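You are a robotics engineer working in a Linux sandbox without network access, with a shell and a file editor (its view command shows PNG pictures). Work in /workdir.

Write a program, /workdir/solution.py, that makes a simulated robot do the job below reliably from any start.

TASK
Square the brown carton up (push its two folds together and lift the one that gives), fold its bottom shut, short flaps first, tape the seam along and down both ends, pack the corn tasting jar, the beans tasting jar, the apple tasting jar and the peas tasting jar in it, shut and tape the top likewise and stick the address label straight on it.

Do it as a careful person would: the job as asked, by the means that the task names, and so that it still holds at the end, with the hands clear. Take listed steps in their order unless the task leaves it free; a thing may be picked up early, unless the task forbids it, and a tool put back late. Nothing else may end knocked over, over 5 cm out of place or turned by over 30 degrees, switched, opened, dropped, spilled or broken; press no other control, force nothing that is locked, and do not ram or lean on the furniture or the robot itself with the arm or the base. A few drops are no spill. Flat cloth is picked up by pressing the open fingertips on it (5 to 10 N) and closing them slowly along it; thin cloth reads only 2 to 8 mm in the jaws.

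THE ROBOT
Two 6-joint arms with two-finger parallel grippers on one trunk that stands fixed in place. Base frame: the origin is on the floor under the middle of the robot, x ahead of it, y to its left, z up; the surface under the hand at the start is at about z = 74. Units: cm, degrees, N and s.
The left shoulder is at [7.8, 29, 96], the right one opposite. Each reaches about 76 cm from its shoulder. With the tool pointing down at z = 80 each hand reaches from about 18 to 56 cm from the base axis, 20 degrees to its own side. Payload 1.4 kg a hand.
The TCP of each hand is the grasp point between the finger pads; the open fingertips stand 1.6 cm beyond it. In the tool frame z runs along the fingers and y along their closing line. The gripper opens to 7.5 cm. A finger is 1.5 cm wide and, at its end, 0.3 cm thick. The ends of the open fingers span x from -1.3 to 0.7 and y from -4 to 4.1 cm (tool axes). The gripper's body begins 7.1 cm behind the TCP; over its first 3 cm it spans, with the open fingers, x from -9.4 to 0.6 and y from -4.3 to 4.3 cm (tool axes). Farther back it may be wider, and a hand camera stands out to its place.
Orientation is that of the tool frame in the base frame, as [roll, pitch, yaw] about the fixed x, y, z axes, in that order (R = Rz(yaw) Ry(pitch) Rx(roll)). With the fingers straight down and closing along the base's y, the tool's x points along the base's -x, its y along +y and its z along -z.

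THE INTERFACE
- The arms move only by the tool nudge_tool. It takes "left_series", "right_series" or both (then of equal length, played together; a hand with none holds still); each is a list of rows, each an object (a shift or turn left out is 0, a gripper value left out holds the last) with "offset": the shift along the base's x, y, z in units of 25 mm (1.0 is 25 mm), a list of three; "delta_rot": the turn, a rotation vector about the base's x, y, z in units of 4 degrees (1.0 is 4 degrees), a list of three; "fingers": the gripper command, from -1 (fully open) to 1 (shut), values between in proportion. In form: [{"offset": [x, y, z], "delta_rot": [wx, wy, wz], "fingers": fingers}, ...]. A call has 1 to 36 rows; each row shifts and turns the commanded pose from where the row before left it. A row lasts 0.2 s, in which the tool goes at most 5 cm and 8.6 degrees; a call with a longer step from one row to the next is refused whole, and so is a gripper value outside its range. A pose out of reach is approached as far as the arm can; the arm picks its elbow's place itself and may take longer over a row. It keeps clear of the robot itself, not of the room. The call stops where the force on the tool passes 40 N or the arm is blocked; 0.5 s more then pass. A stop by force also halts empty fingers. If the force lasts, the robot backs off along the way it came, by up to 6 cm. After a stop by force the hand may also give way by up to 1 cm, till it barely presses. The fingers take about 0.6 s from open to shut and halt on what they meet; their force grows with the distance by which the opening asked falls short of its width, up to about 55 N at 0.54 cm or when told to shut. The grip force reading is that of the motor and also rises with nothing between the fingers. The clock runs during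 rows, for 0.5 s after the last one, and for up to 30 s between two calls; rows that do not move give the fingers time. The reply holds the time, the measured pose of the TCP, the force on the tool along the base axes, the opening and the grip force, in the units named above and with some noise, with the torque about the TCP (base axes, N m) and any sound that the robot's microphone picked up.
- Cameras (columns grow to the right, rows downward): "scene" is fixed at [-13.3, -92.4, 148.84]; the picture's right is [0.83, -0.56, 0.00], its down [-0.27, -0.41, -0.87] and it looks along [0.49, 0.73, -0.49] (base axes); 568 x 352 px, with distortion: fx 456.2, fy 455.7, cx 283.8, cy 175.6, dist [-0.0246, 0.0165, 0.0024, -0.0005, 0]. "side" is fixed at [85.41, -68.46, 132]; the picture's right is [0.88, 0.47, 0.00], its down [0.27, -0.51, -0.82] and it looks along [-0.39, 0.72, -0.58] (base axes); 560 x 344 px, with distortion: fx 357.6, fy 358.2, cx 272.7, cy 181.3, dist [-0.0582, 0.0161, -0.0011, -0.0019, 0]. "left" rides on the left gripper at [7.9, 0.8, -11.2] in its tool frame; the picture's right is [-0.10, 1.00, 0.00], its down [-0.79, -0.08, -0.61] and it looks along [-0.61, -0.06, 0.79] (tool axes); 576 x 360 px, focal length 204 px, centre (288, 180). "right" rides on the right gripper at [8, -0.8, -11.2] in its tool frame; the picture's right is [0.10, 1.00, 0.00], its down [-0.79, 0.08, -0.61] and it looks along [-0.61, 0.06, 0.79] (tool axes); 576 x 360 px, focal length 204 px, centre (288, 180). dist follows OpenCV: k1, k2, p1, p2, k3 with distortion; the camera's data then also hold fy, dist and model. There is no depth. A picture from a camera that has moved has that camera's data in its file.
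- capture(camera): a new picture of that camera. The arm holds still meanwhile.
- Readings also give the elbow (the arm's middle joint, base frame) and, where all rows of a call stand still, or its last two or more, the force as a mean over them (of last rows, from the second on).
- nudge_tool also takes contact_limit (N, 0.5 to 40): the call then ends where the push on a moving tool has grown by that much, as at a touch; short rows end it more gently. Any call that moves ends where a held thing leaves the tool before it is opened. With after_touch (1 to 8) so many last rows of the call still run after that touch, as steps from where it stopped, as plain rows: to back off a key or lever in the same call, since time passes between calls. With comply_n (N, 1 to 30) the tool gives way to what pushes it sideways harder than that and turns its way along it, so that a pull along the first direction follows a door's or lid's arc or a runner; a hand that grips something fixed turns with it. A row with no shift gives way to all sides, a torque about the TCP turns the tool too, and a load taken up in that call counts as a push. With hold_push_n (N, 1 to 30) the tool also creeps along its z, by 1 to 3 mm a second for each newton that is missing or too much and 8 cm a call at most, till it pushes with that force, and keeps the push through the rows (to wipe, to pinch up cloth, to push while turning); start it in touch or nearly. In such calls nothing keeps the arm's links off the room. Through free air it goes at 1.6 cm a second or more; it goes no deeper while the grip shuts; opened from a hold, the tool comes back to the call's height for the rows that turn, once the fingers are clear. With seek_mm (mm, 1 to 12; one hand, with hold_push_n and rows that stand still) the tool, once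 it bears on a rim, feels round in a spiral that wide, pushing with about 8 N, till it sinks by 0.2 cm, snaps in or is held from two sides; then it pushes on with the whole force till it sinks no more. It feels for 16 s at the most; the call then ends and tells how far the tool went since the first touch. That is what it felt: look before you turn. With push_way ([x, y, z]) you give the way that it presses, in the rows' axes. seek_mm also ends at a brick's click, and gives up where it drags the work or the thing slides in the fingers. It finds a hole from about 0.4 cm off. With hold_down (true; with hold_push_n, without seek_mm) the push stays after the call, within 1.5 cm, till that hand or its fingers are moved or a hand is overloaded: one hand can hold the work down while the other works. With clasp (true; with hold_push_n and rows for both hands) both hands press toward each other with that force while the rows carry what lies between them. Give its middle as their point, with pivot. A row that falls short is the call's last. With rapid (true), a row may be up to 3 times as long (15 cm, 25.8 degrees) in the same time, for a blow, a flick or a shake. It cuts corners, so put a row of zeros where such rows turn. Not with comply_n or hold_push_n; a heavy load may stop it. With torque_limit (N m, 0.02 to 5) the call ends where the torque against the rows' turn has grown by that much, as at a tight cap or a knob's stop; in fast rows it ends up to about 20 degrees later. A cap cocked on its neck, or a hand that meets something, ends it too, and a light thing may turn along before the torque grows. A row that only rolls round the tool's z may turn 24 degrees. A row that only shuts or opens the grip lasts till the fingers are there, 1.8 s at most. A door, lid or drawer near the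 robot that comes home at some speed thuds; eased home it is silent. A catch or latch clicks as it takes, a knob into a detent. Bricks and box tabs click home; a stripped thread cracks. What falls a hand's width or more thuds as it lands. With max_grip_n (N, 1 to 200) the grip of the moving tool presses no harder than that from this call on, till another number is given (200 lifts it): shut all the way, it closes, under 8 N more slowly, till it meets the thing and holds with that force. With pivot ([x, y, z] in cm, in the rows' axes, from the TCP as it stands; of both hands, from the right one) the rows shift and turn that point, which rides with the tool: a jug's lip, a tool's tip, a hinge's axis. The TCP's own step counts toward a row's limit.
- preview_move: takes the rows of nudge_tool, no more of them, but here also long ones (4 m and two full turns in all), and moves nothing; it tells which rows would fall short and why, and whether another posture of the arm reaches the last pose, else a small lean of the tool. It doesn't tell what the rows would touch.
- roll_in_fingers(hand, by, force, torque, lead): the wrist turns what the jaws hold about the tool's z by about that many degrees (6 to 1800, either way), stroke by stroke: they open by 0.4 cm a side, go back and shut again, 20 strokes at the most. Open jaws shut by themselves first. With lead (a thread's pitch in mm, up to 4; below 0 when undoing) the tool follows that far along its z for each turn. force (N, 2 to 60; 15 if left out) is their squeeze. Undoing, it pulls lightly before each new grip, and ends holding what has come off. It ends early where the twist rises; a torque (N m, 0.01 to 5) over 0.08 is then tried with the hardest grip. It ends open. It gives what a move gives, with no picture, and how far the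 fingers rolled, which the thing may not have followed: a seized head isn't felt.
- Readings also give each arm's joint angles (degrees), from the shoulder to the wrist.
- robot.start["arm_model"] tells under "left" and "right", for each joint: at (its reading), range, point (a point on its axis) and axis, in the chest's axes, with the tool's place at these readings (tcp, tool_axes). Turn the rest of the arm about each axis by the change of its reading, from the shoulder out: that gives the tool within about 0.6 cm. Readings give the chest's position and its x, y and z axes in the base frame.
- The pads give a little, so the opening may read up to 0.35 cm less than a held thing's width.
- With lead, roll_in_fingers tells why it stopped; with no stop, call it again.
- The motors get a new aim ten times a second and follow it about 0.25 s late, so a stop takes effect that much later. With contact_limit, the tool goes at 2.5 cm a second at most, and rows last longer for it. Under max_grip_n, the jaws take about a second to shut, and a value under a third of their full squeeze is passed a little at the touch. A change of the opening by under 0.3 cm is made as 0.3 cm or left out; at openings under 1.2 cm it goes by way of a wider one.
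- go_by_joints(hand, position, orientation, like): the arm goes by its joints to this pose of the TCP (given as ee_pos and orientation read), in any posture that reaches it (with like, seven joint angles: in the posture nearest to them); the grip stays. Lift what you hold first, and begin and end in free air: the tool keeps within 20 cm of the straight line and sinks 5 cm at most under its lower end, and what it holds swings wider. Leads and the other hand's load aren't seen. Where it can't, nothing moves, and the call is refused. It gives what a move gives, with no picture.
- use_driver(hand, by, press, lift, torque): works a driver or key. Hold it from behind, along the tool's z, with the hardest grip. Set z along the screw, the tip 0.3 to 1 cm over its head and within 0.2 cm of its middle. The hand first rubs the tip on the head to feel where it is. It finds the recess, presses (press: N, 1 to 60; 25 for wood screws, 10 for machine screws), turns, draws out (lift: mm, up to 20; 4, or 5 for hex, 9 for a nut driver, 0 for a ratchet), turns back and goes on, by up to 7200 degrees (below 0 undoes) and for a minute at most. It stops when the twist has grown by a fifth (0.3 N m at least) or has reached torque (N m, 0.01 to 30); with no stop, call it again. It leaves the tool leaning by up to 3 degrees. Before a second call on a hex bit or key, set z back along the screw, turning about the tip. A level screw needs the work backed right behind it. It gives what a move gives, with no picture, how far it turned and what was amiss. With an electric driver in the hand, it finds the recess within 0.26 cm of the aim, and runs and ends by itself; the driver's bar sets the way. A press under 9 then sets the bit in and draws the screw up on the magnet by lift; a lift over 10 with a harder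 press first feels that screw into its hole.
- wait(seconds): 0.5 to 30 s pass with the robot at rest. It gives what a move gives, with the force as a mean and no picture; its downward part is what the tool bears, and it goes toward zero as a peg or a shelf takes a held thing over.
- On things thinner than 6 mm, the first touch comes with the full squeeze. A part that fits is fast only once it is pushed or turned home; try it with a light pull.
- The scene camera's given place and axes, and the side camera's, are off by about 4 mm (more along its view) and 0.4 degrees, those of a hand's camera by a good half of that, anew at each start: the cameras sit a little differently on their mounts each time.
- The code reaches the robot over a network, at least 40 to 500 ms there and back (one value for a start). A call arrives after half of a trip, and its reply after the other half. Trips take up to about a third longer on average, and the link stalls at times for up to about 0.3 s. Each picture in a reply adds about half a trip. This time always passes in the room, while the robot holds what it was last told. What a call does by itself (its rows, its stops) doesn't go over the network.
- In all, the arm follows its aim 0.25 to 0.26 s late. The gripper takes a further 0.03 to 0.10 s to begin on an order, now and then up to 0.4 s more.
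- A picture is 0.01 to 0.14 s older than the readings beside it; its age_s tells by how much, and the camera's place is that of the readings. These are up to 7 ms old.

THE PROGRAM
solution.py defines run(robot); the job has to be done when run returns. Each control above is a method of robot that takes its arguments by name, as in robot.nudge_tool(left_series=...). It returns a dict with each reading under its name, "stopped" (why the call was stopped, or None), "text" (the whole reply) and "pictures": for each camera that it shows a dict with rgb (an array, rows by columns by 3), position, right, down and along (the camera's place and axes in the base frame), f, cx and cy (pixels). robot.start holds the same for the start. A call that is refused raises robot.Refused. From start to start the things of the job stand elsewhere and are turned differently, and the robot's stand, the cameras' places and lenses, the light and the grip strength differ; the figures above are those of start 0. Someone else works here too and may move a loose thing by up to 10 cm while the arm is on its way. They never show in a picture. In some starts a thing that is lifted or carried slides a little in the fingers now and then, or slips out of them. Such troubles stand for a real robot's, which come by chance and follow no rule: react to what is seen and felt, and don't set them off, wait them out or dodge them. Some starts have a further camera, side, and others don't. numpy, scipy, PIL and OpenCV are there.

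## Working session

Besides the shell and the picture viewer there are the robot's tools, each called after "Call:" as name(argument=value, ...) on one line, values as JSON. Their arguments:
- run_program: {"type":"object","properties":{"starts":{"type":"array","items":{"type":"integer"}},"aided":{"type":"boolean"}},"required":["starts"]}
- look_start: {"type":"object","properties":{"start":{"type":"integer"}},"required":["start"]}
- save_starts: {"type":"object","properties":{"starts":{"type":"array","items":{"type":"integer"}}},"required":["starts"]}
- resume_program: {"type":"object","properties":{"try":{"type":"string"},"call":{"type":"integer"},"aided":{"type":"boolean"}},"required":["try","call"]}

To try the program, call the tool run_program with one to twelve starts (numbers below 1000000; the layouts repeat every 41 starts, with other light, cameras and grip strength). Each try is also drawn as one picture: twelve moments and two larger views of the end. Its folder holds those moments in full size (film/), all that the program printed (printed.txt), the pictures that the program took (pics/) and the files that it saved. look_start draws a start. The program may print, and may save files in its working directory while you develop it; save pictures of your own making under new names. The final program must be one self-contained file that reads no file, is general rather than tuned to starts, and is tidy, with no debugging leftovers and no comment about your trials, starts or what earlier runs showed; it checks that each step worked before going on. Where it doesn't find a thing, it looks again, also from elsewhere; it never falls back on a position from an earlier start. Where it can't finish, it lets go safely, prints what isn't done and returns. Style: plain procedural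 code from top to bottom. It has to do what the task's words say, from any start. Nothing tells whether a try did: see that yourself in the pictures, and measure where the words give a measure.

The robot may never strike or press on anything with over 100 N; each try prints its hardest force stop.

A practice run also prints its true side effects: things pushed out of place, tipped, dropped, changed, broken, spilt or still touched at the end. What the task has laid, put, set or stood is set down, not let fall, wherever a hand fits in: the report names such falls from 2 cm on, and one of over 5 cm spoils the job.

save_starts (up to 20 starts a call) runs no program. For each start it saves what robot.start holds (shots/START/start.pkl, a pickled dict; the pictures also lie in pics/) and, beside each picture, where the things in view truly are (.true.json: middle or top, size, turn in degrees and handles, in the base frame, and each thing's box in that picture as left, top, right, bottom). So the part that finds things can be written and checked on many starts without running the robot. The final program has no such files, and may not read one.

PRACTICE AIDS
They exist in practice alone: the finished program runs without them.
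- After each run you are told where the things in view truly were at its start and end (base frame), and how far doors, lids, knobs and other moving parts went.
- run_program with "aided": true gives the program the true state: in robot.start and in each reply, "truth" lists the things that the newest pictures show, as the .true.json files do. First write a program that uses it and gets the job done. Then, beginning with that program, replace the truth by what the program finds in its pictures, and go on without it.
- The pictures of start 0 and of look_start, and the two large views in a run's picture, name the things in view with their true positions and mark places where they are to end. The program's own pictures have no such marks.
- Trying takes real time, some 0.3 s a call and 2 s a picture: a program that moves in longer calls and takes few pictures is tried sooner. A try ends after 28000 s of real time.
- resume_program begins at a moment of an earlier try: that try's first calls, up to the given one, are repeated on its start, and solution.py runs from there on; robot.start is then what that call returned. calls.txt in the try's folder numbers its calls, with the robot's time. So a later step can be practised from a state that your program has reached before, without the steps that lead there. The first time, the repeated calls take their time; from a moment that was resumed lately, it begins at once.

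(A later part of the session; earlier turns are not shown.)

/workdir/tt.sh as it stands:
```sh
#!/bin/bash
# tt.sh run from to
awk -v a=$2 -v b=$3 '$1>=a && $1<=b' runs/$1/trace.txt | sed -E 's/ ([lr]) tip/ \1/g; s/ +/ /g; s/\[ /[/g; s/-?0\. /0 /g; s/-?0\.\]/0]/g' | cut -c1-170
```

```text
FAILED stood n92 RuntimeError('a move was cut short') stand_up:1307 approach:998 travel:425

start 62: the program ran to its end; ended at 347 s after 184 calls; force stops 0; side effects: gift left bottom is still touched; gift back bottom is still touched; picture: runs/117_start62/film.png
truly, at the start (base frame, cm): corn tasting jar middle [35.7, 5.9, 77.9], turned -99.0 degrees; brown carton inside top [44.8, -22.8, 81.1], turned -123.0 degrees; beans tasting jar middle [34.4, -3.0, 77.9], turned -99.0 degrees; apple tasting jar middle [44.2, 4.6, 77.9], turned -99.0 degrees; peas tasting jar middle [42.9, -4.3, 77.9], turned -99.0 degrees; address label middle [54.8, 2.1, 81.5], turned -86.0 degrees; brown carton front bottom flap middle [41.4, -20.6, 74.2], turned to 0.0 degrees (shut 90.0, open 0.0); brown carton back bottom flap middle [34.1, -31.9, 75.0], turned to 0.0 degrees (shut 90.0, open 0.0); brown carton left bottom flap middle [43.3, -18.5, 74.8], turned to 0.0 degrees (shut 90.0, open 0.0); tasting jar board middle [39.3, 0.8, 74.4], turned -99.0 degrees; brown carton right bottom flap middle [32.9, -34.5, 74.4], turned to -0.0 degrees (shut 90.0, open 0.0); brown carton back wall middle [40.8, -36.3, 75.0], turned to 178.0 degrees (shut 90.0, open 0.0); brown carton left wall middle [49.7, -22.7, 74.8], turned to 2.0 degrees (shut 90.0, open 0.0); brown carton right wall middle [39.3, -38.6, 74.4], turned to 2.0 degrees (shut 90.0, open 0.0); brown carton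 left top flap middle [56.0, -26.8, 74.8], turned to 0.0 degrees (shut 90.0, open 0.0); brown carton front top flap middle [54.9, -29.3, 74.2], turned to 0.0 degrees (shut 90.0, open 0.0)
truly, at the end (base frame, cm): brown carton middle [39.1, -29.1, 85.4], turned -68.0 degrees; corn tasting jar middle [35.7, 6.0, 77.9], turned -99.0 degrees; brown carton inside top [45.6, -26.6, 89.4], turned -68.0 degrees; beans tasting jar middle [34.4, -2.9, 77.9], turned -99.0 degrees; apple tasting jar middle [44.2, 4.7, 77.9], turned -99.0 degrees; peas tasting jar middle [42.9, -4.2, 77.9], turned -99.0 degrees; address label middle [54.8, 2.1, 81.5], turned -86.0 degrees; brown carton left bottom flap middle [42.3, -18.4, 93.0], turned to -0.3 degrees (shut 90.0, open 0.0); brown carton front bottom flap middle [39.1, -29.1, 93.4], turned to 0.1 degrees (shut 90.0, open 0.0); brown carton right bottom flap middle [48.7, -33.5, 91.3], turned to 60.5 degrees (shut 90.0, open 0.0); brown carton back bottom flap middle [53.0, -25.5, 93.4], turned to -8.5 degrees (shut 90.0, open 0.0); brown carton back wall middle [52.6, -25.7, 85.4], turned to 97.4 degrees (shut 90.0, open 0.0); brown carton left wall middle [42.3, -18.4, 85.4], turned to 82.6 degrees (shut 90.0, open 0.0); brown carton right wall middle [49.4, -36.4, 85.4], turned to 82.6 degrees (shut 90.0, open 0.0); brown carton front top flap middle [39.2, -29.1, 77.4], turned to 1.1 degrees (shut 90.0, open 0.0); brown carton left top flap middle [42.3, -18.4, 77.8], turned to 0.0 degrees (shut 90.0, open 0.0)
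truly, parts that move: brown carton front bottom flap turns from 90 (shut) to 0 (open) degrees: 0 at the start, 0 to 0.1 on the way, 0.1 at the end; brown carton back bottom flap turns from 90 (shut) to 0 (open) degrees: 0 at the start, -21.8 to 0.6 on the way, -8.5 at the end; brown carton left bottom flap turns from 90 (shut) to 0 (open) degrees: 0 at the start, -1.6 to 2.1 on the way, -0.3 at the end; brown carton right bottom flap turns from 90 (shut) to 0 (open) degrees: -0 at the start, -0 to 101.1 on the way, 60.5 at the end; brown carton back wall turns from 90 (shut) to 0 (open) degrees: 178 at the start, 45 to 178 on the way, 97.4 at the end; brown carton left wall turns from 90 (shut) to 0 (open) degrees: 2 at the start, 2 to 135 on the way, 82.6 at the end; brown carton right wall turns from 90 (shut) to 0 (open) degrees: 2 at the start, 2 to 135 on the way, 82.6 at the end; brown carton left top flap turns from 90 (shut) to 0 (open) degrees: 0 at the start, 0 to 0 on the way, 0 at the end
FAILED folded n180 RuntimeError('a long flap is not gripped') fold_long_flaps:1482

start 75: the program ran to its end; ended at 322 s after 183 calls; force stops 0; side effects: gift right bottom is still touched; gift front bottom is still touched; picture: runs/117_start75/film.png
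truly, at the start (base frame, cm): brown carton middle [42.6, -27.8, 74.2], turned -17.0 degrees; corn tasting jar middle [38.7, 8.9, 77.9], turned -101.0 degrees; brown carton inside top [41.4, -31.6, 81.1], turned -17.0 degrees; beans tasting jar middle [36.9, 0.1, 77.9], turned -101.0 degrees; apple tasting jar middle [47.1, 7.2, 77.9], turned -101.0 degrees; peas tasting jar middle [45.3, -1.6, 77.9], turned -101.0 degrees; address label middle [58.6, 5.7, 81.5], turned -110.0 degrees; tasting jar board middle [42.0, 3.6, 74.4], turned -101.0 degrees; brown carton left top flap middle [42.2, -19.7, 74.8], turned to 0.0 degrees (shut 90.0, open 0.0); brown carton left wall middle [39.9, -27.0, 74.8], turned to 2.0 degrees (shut 90.0, open 0.0); brown carton left bottom flap middle [37.7, -34.3, 74.8], turned to 0.0 degrees (shut 90.0, open 0.0); brown carton front top flap middle [45.0, -20.2, 74.2], turned to 0.0 degrees (shut 90.0, open 0.0); brown carton front bottom flap middle [40.2, -35.5, 74.2], turned to 0.0 degrees (shut 90.0, open 0.0); brown carton back wall middle [55.5, -31.9, 75.0], turned to 178.0 degrees (shut 90.0, open 0.0); brown carton back top flap middle [57.8, -24.2, 75.0], turned to 0.0 degrees (shut 90.0, open 0.0); label feeder middle [61.7, 4.5, 77.7], turned -110.0 degrees
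truly, at the end (base frame, cm): brown carton middle [52.3, -21.9, 85.4], turned 112.0 degrees; corn tasting jar middle [38.7, 8.9, 77.9], turned -101.0 degrees; brown carton inside top [45.9, -24.6, 89.4], turned 112.0 degrees; beans tasting jar middle [36.9, 0.1, 77.9], turned -101.0 degrees; apple tasting jar middle [47.1, 7.2, 77.9], turned -101.0 degrees; address label middle [58.6, 5.7, 81.5], turned -110.0 degrees; brown carton right bottom flap middle [42.1, -15.2, 93.0], turned to -0.1 degrees (shut 90.0, open 0.0); brown carton back bottom flap middle [38.7, -26.7, 93.4], turned to -8.3 degrees (shut 90.0, open 0.0); brown carton back wall middle [39.2, -26.5, 85.4], turned to 93.4 degrees (shut 90.0, open 0.0); brown carton left bottom flap middle [48.5, -30.4, 91.4], turned to 58.3 degrees (shut 90.0, open 0.0); brown carton front bottom flap middle [52.3, -21.9, 93.4], turned to -0.2 degrees (shut 90.0, open 0.0); brown carton right wall middle [42.0, -15.3, 85.4], turned to 86.6 degrees (shut 90.0, open 0.0); brown carton left wall middle [49.4, -33.2, 85.4], turned to 86.6 degrees (shut 90.0, open 0.0); brown carton back top flap middle [39.3, -26.5, 77.4], turned to 1.1 degrees (shut 90.0, open 0.0); brown carton right top flap middle [42.1, -15.2, 77.8], turned to 0.1 degrees (shut 90.0, open 0.0); brown carton front top flap middle [52.3, -21.9, 77.4], turned to 0.5 degrees (shut 90.0, open 0.0)
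truly, parts that move: brown carton left top flap turns from 90 (shut) to 0 (open) degrees: 0 at the start, 0 to 0.3 on the way, 0.2 at the end; brown carton left wall turns from 90 (shut) to 0 (open) degrees: 2 at the start, 2 to 135 on the way, 86.6 at the end; brown carton left bottom flap turns from 90 (shut) to 0 (open) degrees: 0 at the start, 0 to 98.9 on the way, 58.3 at the end; brown carton front top flap turns from 90 (shut) to 0 (open) degrees: 0 at the start, 0 to 0.5 on the way, 0.5 at the end; brown carton front bottom flap turns from 90 (shut) to 0 (open) degrees: 0 at the start, -0.2 to 0.1 on the way, -0.2 at the end; brown carton back wall turns from 90 (shut) to 0 (open) degrees: 178 at the start, 45 to 178 on the way, 93.4 at the end; brown carton back top flap turns from 90 (shut) to 0 (open) degrees: 0 at the start, 0 to 1.5 on the way, 1.1 at the end; brown carton back bottom flap turns from 90 (shut) to 0 (open) degrees: 0 at the start, -21.4 to 0 on the way, -8.3 at the end
FAILED folded n179 RuntimeError('a long flap is not gripped') fold_long_flaps:1482

start 77: the program ran to its end; ended at 153 s after 100 calls; force stops 1, the hardest at 40 N; side effects: gift right is still touched; gift back is still touched; picture: runs/117_start77/film.png
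truly, at the start (base frame, cm): brown carton middle [46.2, -9.0, 74.2], turned 15.0 degrees; corn tasting jar middle [37.4, 24.8, 77.9], turned 8.0 degrees; brown carton inside top [47.2, -12.8, 81.1], turned 15.0 degrees; beans tasting jar middle [46.4, 26.1, 77.9], turned 8.0 degrees; apple tasting jar middle [36.2, 33.3, 77.9], turned 8.0 degrees; peas tasting jar middle [45.1, 34.6, 77.9], turned 8.0 degrees; address label middle [58.7, 23.4, 81.5], turned -69.0 degrees; tasting jar board middle [41.3, 29.7, 74.4], turned 8.0 degrees; brown carton left top flap middle [41.6, -2.3, 74.8], turned to 0.0 degrees (shut 90.0, open 0.0); brown carton front top flap middle [44.2, -1.2, 74.2], turned to 0.0 degrees (shut 90.0, open 0.0); brown carton left wall middle [43.5, -9.7, 74.8], turned to 2.0 degrees (shut 90.0, open 0.0); black hose plug middle [59.1, 39.6, 75.6], turned -34.0 degrees; black hose plug middle [59.0, 43.4, 75.6], turned 38.0 degrees; brown carton left bottom flap middle [45.5, -17.0, 74.8], turned to 0.0 degrees (shut 90.0, open 0.0); label feeder middle [61.8, 24.6, 77.7], turned -69.0 degrees; yellow hose plug middle [58.8, 47.2, 75.6], turned -11.0 degrees
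truly, at the end (base frame, cm): brown carton middle [42.0, -1.7, 74.2], turned -55.0 degrees; corn tasting jar middle [37.4, 24.8, 77.9], turned 8.0 degrees; brown carton inside top [38.7, -4.0, 81.1], turned -55.0 degrees; beans tasting jar middle [46.4, 26.1, 77.9], turned 8.0 degrees; apple tasting jar middle [36.2, 33.3, 77.9], turned 8.0 degrees; peas tasting jar middle [45.1, 34.6, 77.9], turned 8.0 degrees; address label middle [58.7, 23.4, 81.5], turned -69.0 degrees; brown carton left wall middle [36.4, 6.3, 81.1], turned to 90.4 degrees (shut 90.0, open 0.0); brown carton back wall middle [41.9, -1.6, 88.0], turned to 89.6 degrees (shut 90.0, open 0.0); brown carton right wall middle [47.5, -9.5, 81.1], turned to 90.4 degrees (shut 90.0, open 0.0); brown carton left top flap middle [42.6, 10.7, 81.1], turned to -0.0 degrees (shut 90.0, open 0.0); brown carton left bottom flap middle [30.1, 1.9, 81.1], turned to -0.0 degrees (shut 90.0, open 0.0); brown carton back top flap middle [48.5, 3.0, 88.0], turned to 0.0 degrees (shut 90.0, open 0.0); brown carton back bottom flap middle [35.4, -6.2, 88.0], turned to 0.5 degrees (shut 90.0, open 0.0); brown carton right top flap middle [53.7, -5.2, 81.1], turned to -0.0 degrees (shut 90.0, open 0.0); brown carton right bottom flap middle [41.3, -13.9, 81.1], turned to 0.0 degrees (shut 90.0, open 0.0)
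truly, parts that move: brown carton left top flap turns from 90 (shut) to 0 (open) degrees: 0 at the start, 0 to 0 on the way, -0 at the end; brown carton front top flap turns from 90 (shut) to 0 (open) degrees: 0 at the start, 0 to 0.2 on the way, 0.2 at the end; brown carton left wall turns from 90 (shut) to 0 (open) degrees: 2 at the start, 2 to 92.6 on the way, 90.4 at the end; brown carton left bottom flap turns from 90 (shut) to 0 (open) degrees: 0 at the start, 0 to 0 on the way, -0 at the end; brown carton front bottom flap turns from 90 (shut) to 0 (open) degrees: 0 at the start, 0 to 0.3 on the way, 0.3 at the end; brown carton back wall turns from 90 (shut) to 0 (open) degrees: 178 at the start, 87.5 to 178 on the way, 89.6 at the end; brown carton back top flap turns from 90 (shut) to 0 (open) degrees: 0 at the start, 0 to 0 on the way, 0 at the end; brown carton back bottom flap turns from 90 (shut) to 0 (open) degrees: 0 at the start, 0 to 0.6 on the way, 0.5 at the end
FAILED squared n96 RuntimeError('a move was cut short') square_up:1265 overbend:1238

start 42: the program ran to its end; ended at 298 s after 160 calls; force stops 0; side effects: gift right bottom is still touched; picture: runs/117_start42/film.png
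truly, at the start (base frame, cm): brown carton middle [35.4, -27.9, 74.2], turned -58.0 degrees; corn tasting jar middle [39.8, 20.5, 77.9], turned -171.0 degrees; brown carton inside top [32.1, -30.0, 81.1], turned -58.0 degrees; beans tasting jar middle [30.9, 19.0, 77.9], turned -171.0 degrees; apple tasting jar middle [41.2, 12.0, 77.9], turned -171.0 degrees; peas tasting jar middle [32.3, 10.5, 77.9], turned -171.0 degrees; address label middle [52.2, 4.5, 81.5], turned -99.0 degrees; tasting jar board middle [36.0, 15.5, 74.4], turned -171.0 degrees; brown carton left wall middle [34.0, -25.6, 74.8], turned to 2.0 degrees (shut 90.0, open 0.0); brown carton left top flap middle [40.4, -21.5, 74.8], turned to 0.0 degrees (shut 90.0, open 0.0); brown carton front top flap middle [42.2, -23.6, 74.2], turned to 0.0 degrees (shut 90.0, open 0.0); brown carton left bottom flap middle [27.5, -29.7, 74.8], turned to 0.0 degrees (shut 90.0, open 0.0); brown carton front bottom flap middle [28.7, -32.2, 74.2], turned to 0.0 degrees (shut 90.0, open 0.0); label feeder middle [55.5, 4.0, 77.7], turned -99.0 degrees; brown carton back wall middle [42.7, -39.3, 75.0], turned to 178.0 degrees (shut 90.0, open 0.0); brown carton back top flap middle [49.4, -35.0, 75.0], turned to 0.0 degrees (shut 90.0, open 0.0)
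truly, at the end (base frame, cm): brown carton middle [49.1, -11.6, 85.4], turned 115.0 degrees; corn tasting jar middle [39.8, 20.5, 77.9], turned -171.0 degrees; brown carton inside top [42.8, -14.5, 89.3], turned 115.0 degrees; beans tasting jar middle [30.9, 19.0, 77.9], turned -171.0 degrees; apple tasting jar middle [41.2, 12.0, 77.9], turned -171.0 degrees; peas tasting jar middle [32.3, 10.5, 77.9], turned -171.0 degrees; address label middle [52.2, 4.5, 81.5], turned -99.0 degrees; brown carton right bottom flap middle [38.6, -5.3, 93.0], turned to 0.4 degrees (shut 90.0, open 0.0); brown carton back bottom flap middle [35.7, -16.8, 93.4], turned to -8.7 degrees (shut 90.0, open 0.0); brown carton back wall middle [36.1, -16.6, 85.4], turned to 94.0 degrees (shut 90.0, open 0.0); brown carton left bottom flap middle [45.6, -20.1, 91.3], turned to 59.9 degrees (shut 90.0, open 0.0); brown carton front bottom flap middle [49.2, -11.6, 93.4], turned to -1.4 degrees (shut 90.0, open 0.0); brown carton right wall middle [38.6, -5.3, 85.4], turned to 86.0 degrees (shut 90.0, open 0.0); brown carton left wall middle [46.7, -22.9, 85.4], turned to 86.0 degrees (shut 90.0, open 0.0); brown carton back top flap middle [36.1, -16.6, 77.4], turned to 0.1 degrees (shut 90.0, open 0.0); brown carton right top flap middle [38.6, -5.3, 77.8], turned to -0.1 degrees (shut 90.0, open 0.0)
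truly, parts that move: brown carton left wall turns from 90 (shut) to 0 (open) degrees: 2 at the start, 2 to 135 on the way, 86 at the end; brown carton left top flap turns from 90 (shut) to 0 (open) degrees: 0 at the start, 0 to 0 on the way, 0 at the end; brown carton front top flap turns from 90 (shut) to 0 (open) degrees: 0 at the start, 0 to 6 on the way, 5.9 at the end; brown carton left bottom flap turns from 90 (shut) to 0 (open) degrees: 0 at the start, 0 to 99.5 on the way, 59.9 at the end; brown carton front bottom flap turns from 90 (shut) to 0 (open) degrees: 0 at the start, -1.5 to 0 on the way, -1.4 at the end; brown carton back wall turns from 90 (shut) to 0 (open) degrees: 178 at the start, 45 to 178 on the way, 94 at the end; brown carton back top flap turns from 90 (shut) to 0 (open) degrees: 0 at the start, -13.8 to 0.6 on the way, 0.1 at the end; brown carton back bottom flap turns from 90 (shut) to 0 (open) degrees: 0 at the start, -22.1 to 0 on the way, -8.7 at the end
FAILED folded n156 RuntimeError('a long flap is not gripped') fold_long_flaps:1482

start 46: the program ran to its end; ended at 308 s after 180 calls; force stops 0; side effects: gift right bottom is still touched; picture: runs/117_start46/film.png
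truly, at the start (base frame, cm): corn tasting jar middle [44.0, 15.4, 77.9], turned -102.0 degrees; brown carton inside top [49.8, -16.5, 81.1], turned -101.0 degrees; beans tasting jar middle [42.1, 6.6, 77.9], turned -102.0 degrees; apple tasting jar middle [52.4, 13.6, 77.9], turned -102.0 degrees; peas tasting jar middle [50.5, 4.8, 77.9], turned -102.0 degrees; address label middle [63.7, 8.4, 81.5], turned -93.0 degrees; brown carton left bottom flap middle [46.8, -13.1, 74.8], turned to 0.0 degrees (shut 90.0, open 0.0); brown carton front bottom flap middle [45.9, -15.7, 74.2], turned to 0.0 degrees (shut 90.0, open 0.0); tasting jar board middle [47.3, 10.1, 74.4], turned -102.0 degrees; brown carton back bottom flap middle [43.2, -28.9, 75.0], turned to 0.0 degrees (shut 90.0, open 0.0); brown carton left wall middle [54.3, -14.6, 74.8], turned to 2.0 degrees (shut 90.0, open 0.0); brown carton right bottom flap middle [43.1, -31.7, 74.4], turned to -0.0 degrees (shut 90.0, open 0.0); brown carton back wall middle [51.1, -30.5, 75.0], turned to 178.0 degrees (shut 90.0, open 0.0); brown carton right wall middle [50.5, -33.2, 74.4], turned to 2.0 degrees (shut 90.0, open 0.0); brown carton left top flap middle [61.7, -16.1, 74.8], turned to 0.0 degrees (shut 90.0, open 0.0); brown carton front top flap middle [61.6, -18.8, 74.2], turned to 0.0 degrees (shut 90.0, open 0.0)
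truly, at the end (base frame, cm): brown carton middle [54.1, -13.0, 85.4], turned 111.0 degrees; corn tasting jar middle [44.0, 15.4, 77.9], turned -102.0 degrees; brown carton inside top [47.7, -15.5, 89.4], turned 111.0 degrees; beans tasting jar middle [42.1, 6.6, 77.9], turned -102.0 degrees; apple tasting jar middle [52.4, 13.6, 77.9], turned -102.0 degrees; peas tasting jar middle [50.5, 4.8, 77.9], turned -102.0 degrees; address label middle [63.7, 8.4, 81.5], turned -93.0 degrees; brown carton back bottom flap middle [40.4, -17.2, 93.4], turned to -7.6 degrees (shut 90.0, open 0.0); brown carton right bottom flap middle [44.1, -5.9, 93.0], turned to -0.5 degrees (shut 90.0, open 0.0); brown carton back wall middle [40.9, -17.0, 85.4], turned to 94.2 degrees (shut 90.0, open 0.0); brown carton left bottom flap middle [50.1, -21.2, 91.3], turned to 59.4 degrees (shut 90.0, open 0.0); brown carton front bottom flap middle [54.2, -13.0, 93.4], turned to -1.7 degrees (shut 90.0, open 0.0); brown carton right wall middle [44.1, -5.9, 85.4], turned to 85.8 degrees (shut 90.0, open 0.0); brown carton left wall middle [50.9, -24.1, 85.4], turned to 85.8 degrees (shut 90.0, open 0.0); brown carton back top flap middle [40.9, -17.0, 77.4], turned to 0.7 degrees (shut 90.0, open 0.0); brown carton right top flap middle [44.1, -5.9, 77.8], turned to 0.1 degrees (shut 90.0, open 0.0)
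truly, parts that move: brown carton left bottom flap turns from 90 (shut) to 0 (open) degrees: 0 at the start, 0 to 99.7 on the way, 59.4 at the end; brown carton front bottom flap turns from 90 (shut) to 0 (open) degrees: 0 at the start, -1.7 to 0.8 on the way, -1.7 at the end; brown carton back bottom flap turns from 90 (shut) to 0 (open) degrees: 0 at the start, -20.4 to 0 on the way, -7.6 at the end; brown carton left wall turns from 90 (shut) to 0 (open) degrees: 2 at the start, 2 to 135 on the way, 85.8 at the end; brown carton right bottom flap turns from 90 (shut) to 0 (open) degrees: -0 at the start, -1.5 to 1.5 on the way, -0.5 at the end; brown carton back wall turns from 90 (shut) to 0 (open) degrees: 178 at the start, 45 to 178 on the way, 94.2 at the end; brown carton right wall turns from 90 (shut) to 0 (open) degrees: 2 at the start, 2 to 135 on the way, 85.8 at the end; brown carton left top flap turns from 90 (shut) to 0 (open) degrees: 0 at the start, 0 to 0 on the way, 0 at the end
FAILED folded n176 RuntimeError('a long flap is not gripped') fold_long_flaps:1482

start 47: the program ran to its end; ended at 383 s after 224 calls; force stops 0; side effects: none; picture: runs/117_start47/film.png
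truly, at the start (base frame, cm): brown carton middle [36.0, -3.4, 74.2], turned -128.0 degrees; corn tasting jar middle [27.8, 14.2, 77.9], turned 11.0 degrees; brown carton inside top [32.8, -1.0, 81.1], turned -128.0 degrees; beans tasting jar middle [36.7, 15.9, 77.9], turned 11.0 degrees; apple tasting jar middle [26.2, 22.7, 77.9], turned 11.0 degrees; peas tasting jar middle [35.0, 24.4, 77.9], turned 11.0 degrees; address label middle [46.5, 16.1, 81.5], turned -91.0 degrees; brown carton back bottom flap middle [21.4, -9.2, 75.0], turned to 0.0 degrees (shut 90.0, open 0.0); brown carton front bottom flap middle [29.6, 1.5, 74.2], turned to 0.0 degrees (shut 90.0, open 0.0); brown carton left bottom flap middle [31.6, 3.4, 74.8], turned to 0.0 degrees (shut 90.0, open 0.0); brown carton back wall middle [27.7, -14.1, 75.0], turned to 178.0 degrees (shut 90.0, open 0.0); brown carton left wall middle [37.6, -1.2, 74.8], turned to 2.0 degrees (shut 90.0, open 0.0); brown carton back top flap middle [34.1, -19.0, 75.0], turned to 0.0 degrees (shut 90.0, open 0.0); brown carton front top flap middle [42.3, -8.3, 74.2], turned to 0.0 degrees (shut 90.0, open 0.0); brown carton left top flap middle [43.7, -5.9, 74.8], turned to 0.0 degrees (shut 90.0, open 0.0); tasting jar board middle [31.4, 19.3, 74.4], turned 11.0 degrees
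truly, at the end (base frame, cm): brown carton middle [49.3, -11.3, 85.4], turned 115.0 degrees; corn tasting jar middle [27.8, 14.2, 77.9], turned 11.0 degrees; brown carton inside top [43.0, -14.3, 89.4], turned 115.0 degrees; beans tasting jar middle [36.7, 15.9, 77.9], turned 11.0 degrees; apple tasting jar middle [26.2, 22.7, 77.9], turned 11.0 degrees; peas tasting jar middle [35.0, 24.4, 77.9], turned 11.0 degrees; address label middle [46.5, 16.1, 81.5], turned -91.0 degrees; brown carton back bottom flap middle [35.9, -16.5, 93.4], turned to -8.3 degrees (shut 90.0, open 0.0); brown carton right bottom flap middle [38.7, -5.0, 93.0], turned to -1.8 degrees (shut 90.0, open 0.0); brown carton back wall middle [36.4, -16.3, 85.4], turned to 94.3 degrees (shut 90.0, open 0.0); brown carton left bottom flap middle [45.9, -19.9, 91.4], turned to 57.5 degrees (shut 90.0, open 0.0); brown carton right wall middle [38.7, -5.1, 85.4], turned to 85.7 degrees (shut 90.0, open 0.0); brown carton front bottom flap middle [49.4, -11.3, 93.4], turned to -1.7 degrees (shut 90.0, open 0.0); brown carton left wall middle [47.0, -22.6, 85.4], turned to 85.7 degrees (shut 90.0, open 0.0); brown carton back top flap middle [36.4, -16.3, 77.4], turned to 1.0 degrees (shut 90.0, open 0.0); brown carton right top flap middle [38.7, -5.1, 77.8], turned to 0.1 degrees (shut 90.0, open 0.0)
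truly, parts that move: brown carton back bottom flap turns from 90 (shut) to 0 (open) degrees: 0 at the start, -21.8 to 0.8 on the way, -8.3 at the end; brown carton front bottom flap turns from 90 (shut) to 0 (open) degrees: 0 at the start, -3.5 to 0.3 on the way, -1.7 at the end; brown carton left bottom flap turns from 90 (shut) to 0 (open) degrees: 0 at the start, 0 to 98.1 on the way, 57.5 at the end; brown carton back wall turns from 90 (shut) to 0 (open) degrees: 178 at the start, 45 to 178 on the way, 94.3 at the end; brown carton left wall turns from 90 (shut) to 0 (open) degrees: 2 at the start, 2 to 135 on the way, 85.7 at the end; brown carton back top flap turns from 90 (shut) to 0 (open) degrees: 0 at the start, 0 to 1 on the way, 1 at the end; brown carton front top flap turns from 90 (shut) to 0 (open) degrees: 0 at the start, 0 to 0.2 on the way, 0.2 at the end; brown carton left top flap turns from 90 (shut) to 0 (open) degrees: 0 at the start, 0 to 3.5 on the way, 1.3 at the end
FAILED folded n220 RuntimeError('a long flap is not gripped') fold_long_flaps:1482

start 51: the program ran to its end; ended at 234 s after 143 calls; force stops 0; side effects: gift back bottom is still touched; gift right bottom is still touched; gift front bottom is still touched; picture: runs/117_start51/film.png
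truly, at the start (base frame, cm): brown carton middle [49.5, -13.6, 74.2], turned -142.0 degrees; corn tasting jar middle [47.4, 24.9, 77.9], turned 179.0 degrees; brown carton inside top [47.1, -10.5, 81.1], turned -142.0 degrees; beans tasting jar middle [38.4, 25.1, 77.9], turned 179.0 degrees; apple tasting jar middle [47.2, 16.3, 77.9], turned 179.0 degrees; peas tasting jar middle [38.2, 16.5, 77.9], turned 179.0 degrees; address label middle [56.2, 12.1, 81.5], turned -97.0 degrees; tasting jar board middle [42.8, 20.7, 74.4], turned 179.0 degrees; brown carton back bottom flap middle [34.0, -15.6, 75.0], turned to 0.0 degrees (shut 90.0, open 0.0); brown carton right bottom flap middle [32.1, -17.6, 74.4], turned to -0.0 degrees (shut 90.0, open 0.0); brown carton front bottom flap middle [44.6, -7.3, 74.2], turned to 0.0 degrees (shut 90.0, open 0.0); brown carton back wall middle [38.9, -21.9, 75.0], turned to 178.0 degrees (shut 90.0, open 0.0); brown carton left bottom flap middle [47.0, -5.9, 74.8], turned to 0.0 degrees (shut 90.0, open 0.0); brown carton right wall middle [36.7, -23.7, 74.4], turned to 2.0 degrees (shut 90.0, open 0.0); label feeder middle [59.5, 11.7, 77.7], turned -97.0 degrees; brown carton left wall middle [51.7, -11.9, 74.8], turned to 2.0 degrees (shut 90.0, open 0.0)
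truly, at the end (base frame, cm): brown carton middle [49.6, -14.6, 86.1], turned 112.0 degrees; corn tasting jar middle [47.4, 24.9, 77.9], turned 179.0 degrees; beans tasting jar middle [38.4, 25.1, 77.9], turned 179.0 degrees; apple tasting jar middle [47.2, 16.3, 77.9], turned 179.0 degrees; peas tasting jar middle [38.2, 16.5, 77.9], turned 179.0 degrees; address label middle [56.2, 12.1, 81.5], turned -97.0 degrees; brown carton right bottom flap middle [39.1, -6.7, 92.9], turned to -5.3 degrees (shut 90.0, open 0.0); brown carton back bottom flap middle [36.1, -17.9, 94.1], turned to -0.1 degrees (shut 90.0, open 0.0); brown carton right wall middle [39.3, -7.6, 85.3], turned to 84.3 degrees (shut 90.0, open 0.0); brown carton back wall middle [36.3, -18.5, 86.1], turned to 95.7 degrees (shut 90.0, open 0.0); brown carton front bottom flap middle [49.6, -13.8, 94.1], turned to -3.3 degrees (shut 90.0, open 0.0); brown carton left bottom flap middle [45.6, -22.3, 93.0], turned to 53.4 degrees (shut 90.0, open 0.0); brown carton left wall middle [46.5, -25.5, 87.0], turned to 84.3 degrees (shut 90.0, open 0.0); brown carton right top flap middle [39.5, -8.2, 77.7], turned to 0.0 degrees (shut 90.0, open 0.0); brown carton back top flap middle [36.5, -19.2, 78.2], turned to 1.2 degrees (shut 90.0, open 0.0); brown carton front top flap middle [49.7, -15.3, 78.2], turned to 1.1 degrees (shut 90.0, open 0.0)
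truly, parts that move: brown carton back bottom flap turns from 90 (shut) to 0 (open) degrees: 0 at the start, -8.4 to 0.1 on the way, -0.1 at the end; brown carton right bottom flap turns from 90 (shut) to 0 (open) degrees: -0 at the start, -5.3 to 1.9 on the way, -5.3 at the end; brown carton front bottom flap turns from 90 (shut) to 0 (open) degrees: 0 at the start, -3.3 to 0.1 on the way, -3.3 at the end; brown carton back wall turns from 90 (shut) to 0 (open) degrees: 178 at the start, 45 to 178 on the way, 95.7 at the end; brown carton left bottom flap turns from 90 (shut) to 0 (open) degrees: 0 at the start, 0 to 96.9 on the way, 53.4 at the end; brown carton right wall turns from 90 (shut) to 0 (open) degrees: 2 at the start, 2 to 135 on the way, 84.3 at the end; brown carton left wall turns from 90 (shut) to 0 (open) degrees: 2 at the start, 2 to 135 on the way, 84.3 at the end; brown carton right top flap turns from 90 (shut) to 0 (open) degrees: -0 at the start, -0 to -0 on the way, 0 at the end
FAILED folded n139 RuntimeError('a long flap is not gripped') fold_long_flaps:1482

start 52: the program ran to its end; ended at 243 s after 145 calls; force stops 0; side effects: gift right bottom is still touched; gift front bottom is still touched; picture: runs/117_start52/film.png
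truly, at the start (base frame, cm): brown carton middle [34.2, -13.0, 74.2], turned -53.0 degrees; corn tasting jar middle [28.2, 25.5, 77.9], turned -95.0 degrees; brown carton inside top [31.0, -15.4, 81.1], turned -53.0 degrees; beans tasting jar middle [27.4, 16.5, 77.9], turned -95.0 degrees; apple tasting jar middle [36.7, 24.8, 77.9], turned -95.0 degrees; peas tasting jar middle [36.0, 15.8, 77.9], turned -95.0 degrees; address label middle [51.1, 8.4, 81.5], turned -113.0 degrees; brown carton left wall middle [32.5, -10.8, 74.8], turned to 2.0 degrees (shut 90.0, open 0.0); tasting jar board middle [32.1, 20.7, 74.4], turned -95.0 degrees; brown carton left top flap middle [38.6, -6.2, 74.8], turned to 0.0 degrees (shut 90.0, open 0.0); brown carton left bottom flap middle [26.4, -15.4, 74.8], turned to 0.0 degrees (shut 90.0, open 0.0); brown carton front top flap middle [40.6, -8.2, 74.2], turned to 0.0 degrees (shut 90.0, open 0.0); brown carton front bottom flap middle [27.8, -17.8, 74.2], turned to 0.0 degrees (shut 90.0, open 0.0); brown carton back wall middle [42.3, -23.8, 75.0], turned to 178.0 degrees (shut 90.0, open 0.0); brown carton back top flap middle [48.7, -19.0, 75.0], turned to 0.0 degrees (shut 90.0, open 0.0); brown carton back bottom flap middle [35.9, -28.6, 75.0], turned to 0.0 degrees (shut 90.0, open 0.0)
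truly, at the end (base frame, cm): brown carton middle [49.5, -11.6, 85.4], turned 116.0 degrees; corn tasting jar middle [28.2, 25.5, 77.9], turned -95.0 degrees; beans tasting jar middle [27.4, 16.5, 77.9], turned -95.0 degrees; apple tasting jar middle [36.7, 24.8, 77.9], turned -95.0 degrees; peas tasting jar middle [36.0, 15.8, 77.9], turned -95.0 degrees; address label middle [51.1, 8.4, 81.5], turned -113.0 degrees; brown carton right bottom flap middle [38.8, -5.3, 93.0], turned to -0.3 degrees (shut 90.0, open 0.0); brown carton back bottom flap middle [36.5, -16.4, 93.4], turned to 0.0 degrees (shut 90.0, open 0.0); brown carton back wall middle [36.5, -16.4, 85.4], turned to 95.6 degrees (shut 90.0, open 0.0); brown carton front bottom flap middle [49.7, -11.5, 93.4], turned to -3.1 degrees (shut 90.0, open 0.0); brown carton left bottom flap middle [46.2, -20.1, 91.6], turned to 53.4 degrees (shut 90.0, open 0.0); brown carton right wall middle [38.8, -5.3, 85.4], turned to 84.4 degrees (shut 90.0, open 0.0); brown carton left wall middle [47.2, -22.7, 85.4], turned to 84.4 degrees (shut 90.0, open 0.0); brown carton back top flap middle [36.5, -16.4, 77.4], turned to 0.5 degrees (shut 90.0, open 0.0); brown carton front top flap middle [49.2, -11.7, 77.4], turned to 4.9 degrees (shut 90.0, open 0.0); brown carton left top flap middle [47.2, -22.8, 77.8], turned to -0.0 degrees (shut 90.0, open 0.0)
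truly, parts that move: brown carton left wall turns from 90 (shut) to 0 (open) degrees: 2 at the start, 2 to 135 on the way, 84.4 at the end; brown carton left top flap turns from 90 (shut) to 0 (open) degrees: 0 at the start, 0 to 0 on the way, -0 at the end; brown carton left bottom flap turns from 90 (shut) to 0 (open) degrees: 0 at the start, 0 to 99.5 on the way, 53.4 at the end; brown carton front top flap turns from 90 (shut) to 0 (open) degrees: 0 at the start, 0 to 4.9 on the way, 4.9 at the end; brown carton front bottom flap turns from 90 (shut) to 0 (open) degrees: 0 at the start, -3.1 to 0 on the way, -3.1 at the end; brown carton back wall turns from 90 (shut) to 0 (open) degrees: 178 at the start, 45 to 178 on the way, 95.6 at the end; brown carton back top flap turns from 90 (shut) to 0 (open) degrees: 0 at the start, -14.4 to 0.6 on the way, 0.5 at the end; brown carton back bottom flap turns from 90 (shut) to 0 (open) degrees: 0 at the start, -10.8 to 0.6 on the way, 0 at the end
FAILED folded n141 RuntimeError('a long flap is not gripped') fold_long_flaps:1482

start 78: the program ran to its end; ended at 333 s after 172 calls; force stops 0; side effects: gift right bottom is still touched; gift front bottom is still touched; picture: runs/117_start78/film.png
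truly, at the start (base frame, cm): corn tasting jar middle [49.9, -1.9, 77.9], turned 85.0 degrees; brown carton inside top [46.9, -19.0, 81.1], turned -106.0 degrees; beans tasting jar middle [50.7, 7.1, 77.9], turned 85.0 degrees; apple tasting jar middle [41.4, -1.1, 77.9], turned 85.0 degrees; peas tasting jar middle [42.2, 7.8, 77.9], turned 85.0 degrees; address label middle [62.8, 5.0, 81.5], turned -99.0 degrees; brown carton back bottom flap middle [39.3, -30.9, 75.0], turned to 0.0 degrees (shut 90.0, open 0.0); brown carton front bottom flap middle [43.0, -17.9, 74.2], turned to 0.0 degrees (shut 90.0, open 0.0); brown carton left bottom flap middle [44.2, -15.4, 74.8], turned to 0.0 degrees (shut 90.0, open 0.0); tasting jar board middle [46.1, 3.0, 74.4], turned 85.0 degrees; brown carton back wall middle [47.0, -33.1, 75.0], turned to 178.0 degrees (shut 90.0, open 0.0); brown carton left wall middle [51.5, -17.5, 74.8], turned to 2.0 degrees (shut 90.0, open 0.0); brown carton right wall middle [46.2, -35.8, 74.4], turned to 2.0 degrees (shut 90.0, open 0.0); brown carton back top flap middle [54.7, -35.3, 75.0], turned to 0.0 degrees (shut 90.0, open 0.0); brown carton front top flap middle [58.4, -22.3, 74.2], turned to 0.0 degrees (shut 90.0, open 0.0); brown carton left top flap middle [58.8, -19.6, 74.8], turned to 0.0 degrees (shut 90.0, open 0.0)
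truly, at the end (base frame, cm): brown carton middle [53.3, -22.4, 85.4], turned 112.0 degrees; corn tasting jar middle [49.9, -1.9, 77.9], turned 85.0 degrees; brown carton inside top [46.8, -25.1, 89.4], turned 112.0 degrees; beans tasting jar middle [50.7, 7.1, 77.9], turned 85.0 degrees; apple tasting jar middle [41.4, -1.1, 77.9], turned 85.0 degrees; peas tasting jar middle [42.2, 7.8, 77.9], turned 85.0 degrees; address label middle [62.8, 5.0, 81.5], turned -99.0 degrees; brown carton right bottom flap middle [43.0, -15.5, 93.0], turned to -0.2 degrees (shut 90.0, open 0.0); brown carton back bottom flap middle [39.7, -26.7, 93.4], turned to -5.6 degrees (shut 90.0, open 0.0); brown carton back wall middle [40.0, -26.6, 85.4], turned to 95.1 degrees (shut 90.0, open 0.0); brown carton left bottom flap middle [49.4, -30.6, 91.3], turned to 59.4 degrees (shut 90.0, open 0.0); brown carton front bottom flap middle [53.4, -22.3, 93.4], turned to -3.5 degrees (shut 90.0, open 0.0); brown carton right wall middle [43.0, -15.6, 85.4], turned to 84.9 degrees (shut 90.0, open 0.0); brown carton left wall middle [50.3, -33.5, 85.4], turned to 84.9 degrees (shut 90.0, open 0.0); brown carton back top flap middle [40.0, -26.6, 77.4], turned to 0.3 degrees (shut 90.0, open 0.0); brown carton right top flap middle [43.0, -15.5, 77.8], turned to 0.0 degrees (shut 90.0, open 0.0)
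truly, parts that move: brown carton back bottom flap turns from 90 (shut) to 0 (open) degrees: 0 at the start, -21.5 to 0 on the way, -5.6 at the end; brown carton front bottom flap turns from 90 (shut) to 0 (open) degrees: 0 at the start, -3.5 to 0.1 on the way, -3.5 at the end; brown carton left bottom flap turns from 90 (shut) to 0 (open) degrees: 0 at the start, 0 to 100.6 on the way, 59.4 at the end; brown carton back wall turns from 90 (shut) to 0 (open) degrees: 178 at the start, 45 to 178 on the way, 95.1 at the end; brown carton left wall turns from 90 (shut) to 0 (open) degrees: 2 at the start, 2 to 135 on the way, 84.9 at the end; brown carton right wall turns from 90 (shut) to 0 (open) degrees: 2 at the start, 2 to 135 on the way, 84.9 at the end; brown carton back top flap turns from 90 (shut) to 0 (open) degrees: 0 at the start, 0 to 0.4 on the way, 0.3 at the end; brown carton front top flap turns from 90 (shut) to 0 (open) degrees: 0 at the start, 0 to 0.8 on the way, 0.8 at the end
FAILED folded n168 RuntimeError('a long flap is not gripped') fold_long_flaps:1482
```

```bash
cd /workdir && tail -8 runs/117_start41/log.txt; ./tt.sh 117_start41 98 130; for s in 60 77; do tail -5 runs/117_start$s/log.txt; tail -5 runs/117_start$s/trace.txt| sed 's/  */ /g'; done; grep -h -B1 "== stood" runs/117*/log.txt | grep see
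```

```text
== stood n93 t181
see 0.42 n104 t201 est 44.9 -9.7 y-28 s87 51 -1 -4 1 | true d0.1 -0.1 0.1 r0 0 0 s88 50 0 1 0
== short n112 t229
see 0.34 n121 t238 est 48.5 -11.4 y-33 s87 87 -1 91 1 | true d0.1 -0.1 0.4 r-1 -2 1 s87 60 0 -3 0
see 0.38 n130 t258 est 48.4 -11.2 y-32 s87 88 -1 88 -1 | true d0.1 -0.2 0.3 r-1 -2 1 s87 60 0 -2 0
FAILED folded n133 RuntimeError('a long flap is not gripped') fold_long_flaps:1482
== failed n133 t267
end n137 t267 est 48.4 -11.2 y-32 s87 88 -1 88 -1 | true d-3.6 -2.9 0.1 r0 0 -35 s84 60 -4 -1 0
98 push_backed r[44.2 -9. 88.9] d[-0.1 0.2 -0.2] F[0 0 2] T[0 -0.1 0 ] w7.5 l[35.8 -4.8 91.1] d[0.2 -0.3 0.5] F[0 -1 -1] T[0 0 0] w4.5
99 crease_far_flap r[50.5 -12.2 95.2] d[0 0.4 0 ] F[-4 -1 -1] T[0 0 0] w7.5
100 crease_far_flap l[34. -3.7 92. ] d[-0.1 -0.1 0 ] F[0 -2 0] T[0 0 -0.1] w4.5
105 travel r[49.1 -11.3 95.7] d[0.1 0.4 0 ] F[4 1 0] T[0 0 0] w7.5
106 fold_short_flaps r[48.2 -11.1 89.3] d[0.2 0 -0.3] F[-2 0 6] T[-0.1 -0.2 0 ] w7.5
107 travel l[34.2 -4. 97. ] d[-0.2 -0.1 0 ] F[0 2 1] T[0 0 0] w4.5
108 push_backed l[38. -5.4 87.3] d[-1. 1.1 -2.8] F[0 1 0] T[0 0 0] w4.5 r[46.8 -10.8 88.7] d[-1. 0.3 -1. ] F[-2 0 0] T[0 0 0] w7.5
109 fold_short_flaps r[49. -11.5 95.7] d[-0.1 0.2 0 ] F[-3 -2 -1] T[0 0 0] w7.5
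110 fold_short_flaps r[43.1 -12. 88.9] d[-0.4 0.2 -0.5] F[0 0 0] T[0 0 0] w7.5
111 fold_short_flaps l[35.7 -4.8 92.1] d[0 0 -0.2] F[0 -1 1] T[0 0 0] w4.5
113 travel l[38.1 2.1 94.8] d[0.2 -0.1 -0.1] F[1 -1 -1] T[0 0 0] w3.0
118 travel l[31.8 -3.5 95.1] d[-0.2 0 0 ] F[1 1 1] T[0 0 0] w7.5
122 travel l[42.3 1. 94.3] d[-0.2 0 -0.2] F[1 0 -2] T[0 0 0] w3.0
127 travel l[38.1 -1.7 95.3] d[-0.1 -0.3 0.1] F[-2 2 -1] T[0 0 0] w7.5
== squared n91 t181
  NOTE 92 right: row 11 (row 11: the arm would meet the robot's body; short by 0.3 cm and 6.0 degrees)
FAILED stood n92 RuntimeError('a move was cut short') stand_up:1307 approach:998 travel:425
== failed n92 t184
end n96 t184 est 36.3 -26.8 y-96 s92 0 1 2 -2 | true d0.1 -0.1 0.0 r0 0 0 s92 0 0 0 0
83 travel l tip[33.1 27.5 96. ] d[ 0.3 -0. -0.1] F[1 0 1] T[-0. 0. -0.] w0.0
84 overbend r tip[ 37.2 -22.5 84.4] d[0.2 0.2 0.6] F[-5 -2 25] T[-0.6 0.2 0. ] w4.0
86 overbend r tip[ 35.7 -34.7 92.8] d[ 0. -0. -0.] F[ 0 1 -2] T[-0. 0. 0.] w4.0
87 travel r tip[ 31.1 -24.3 93.2] d[0.4 0.2 0.3] F[2 1 1] T[ 0. 0. -0.] w7.5
92 travel r tip[ 23.7 -25.4 90.7] d[0. 0. 0.] F[0 0 0] T[ 0. -0. 0.] w7.5
  STOP 96 stopped in row 9 (left hand): the force on the tool passed its limit at 40 N (th
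  NOTE 96 stops so far: 1, the hardest at 40 N
FAILED squared n96 RuntimeError('a move was cut short') square_up:1265 overbend:1238
== failed n96 t152
end n100 t152 est 42.7 -2.9 y-55 s91 0 0 0 0 | true d-0.7 1.2 0.0 r0 0 1 s90 0 0 0 0
92 raise_walls l tip[34.8 8.5 73.9] d[-0.4 0.1 0.2] F[-6 9 10] T[ 0. 0.1 -0. ] w0.0 r tip[ 52.2 -16.9 75.6] d[ 0.1 0.2 -0.2] F[ 3 -7 3] T[-0.1 -0.1 -0.1] w4.1
93 raise_walls l tip[34.5 8.9 73.7] d[-0.8 0.6 0. ] F[-13 17 7] T[ 0.2 0.1 -0.1] w0.0 r tip[ 52.7 -16.5 77. ] d[ 0.8 0.2 -0.5] F[ 10 -16 2] T[-0.2 -0.3 -0.2] w4.2
94 raise_walls l tip[34.9 8.6 73.9] d[-0.3 0.1 0.2] F[-4 7 8] T[ 0. 0.1 -0. ] w0.0 r tip[ 50.6 -14.7 83.5] d[ 0.3 -0.2 -0.5] F[ 5 -4 1] T[-0.2 -0.1 -0. ] w4.0
95 raise_walls l tip[36.5 6.4 74.4] d[-0.9 1.1 -0.8] F[-2 5 -2] T[ 0. 0.1 -0. ] w0.0 r tip[47.1 -7.4 88.2] d[0.8 0.6 0.3] F[ 1 -2 21] T[-0.2 -0.3 0. ] w4.0
96 overbend l tip[36.3 6.8 74.8] d[0. 0. 0.] F[ 0 -1 -1] T[ 0. -0. 0.] w1.0
see 0.45 n92 t178 est 44.2 -9.3 y-29 s89 3 -1 2 0 | true d0.1 -0.1 0.1 r0 0 -1 s90 0 0 0 0
see 0.48 n123 t233 est 42.0 -9.8 y-31 s82 2 2 0 -4 | true d0.7 -0.4 0.0 r0 0 1 s82 0 0 -1 -6
see 0.50 n106 t205 est 43.3 -12.0 y-30 s88 -1 1 6 -3 | true d0.3 -0.2 0.1 r0 0 0 s87 0 0 0 -4
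see 0.44 n143 t244 est 46.9 -11.0 y-30 s90 1 -2 -1 -6 | true d0.6 0.1 0.1 r0 0 0 s89 0 1 0 -5
see 0.39 n175 t277 est 41.6 -9.4 y-29 s87 -3 0 1 -6 | true d0.3 0.1 0.1 r0 0 -1 s88 0 0 0 -6
see 0.52 n106 t174 est 41.5 -9.8 y-29 s89 0 -2 1 1 | true d0.7 0.0 0.1 r0 0 0 s89 0 0 0 -1
see 0.42 n108 t185 est 41.9 -9.4 y-29 s84 5 0 -2 0 | true d1.0 -0.1 0.1 r0 0 -2 s85 0 0 -1 0
see 0.51 n142 t266 est 46.1 -22.9 y-29 s89 -1 -9 1 1 | true d0.2 0.3 0.1 r0 0 0 s88 0 -5 0 0
see 0.41 n146 t259 est 45.6 -19.5 y-31 s91 -3 -1 -1 -4 | true d0.4 -0.2 0.1 r0 0 1 s89 0 0 0 -6
see 0.43 n127 t238 est 45.4 -20.1 y-28 s89 1 1 -3 1 | true d0.9 0.0 0.1 r0 0 -1 s88 0 0 0 -6
```

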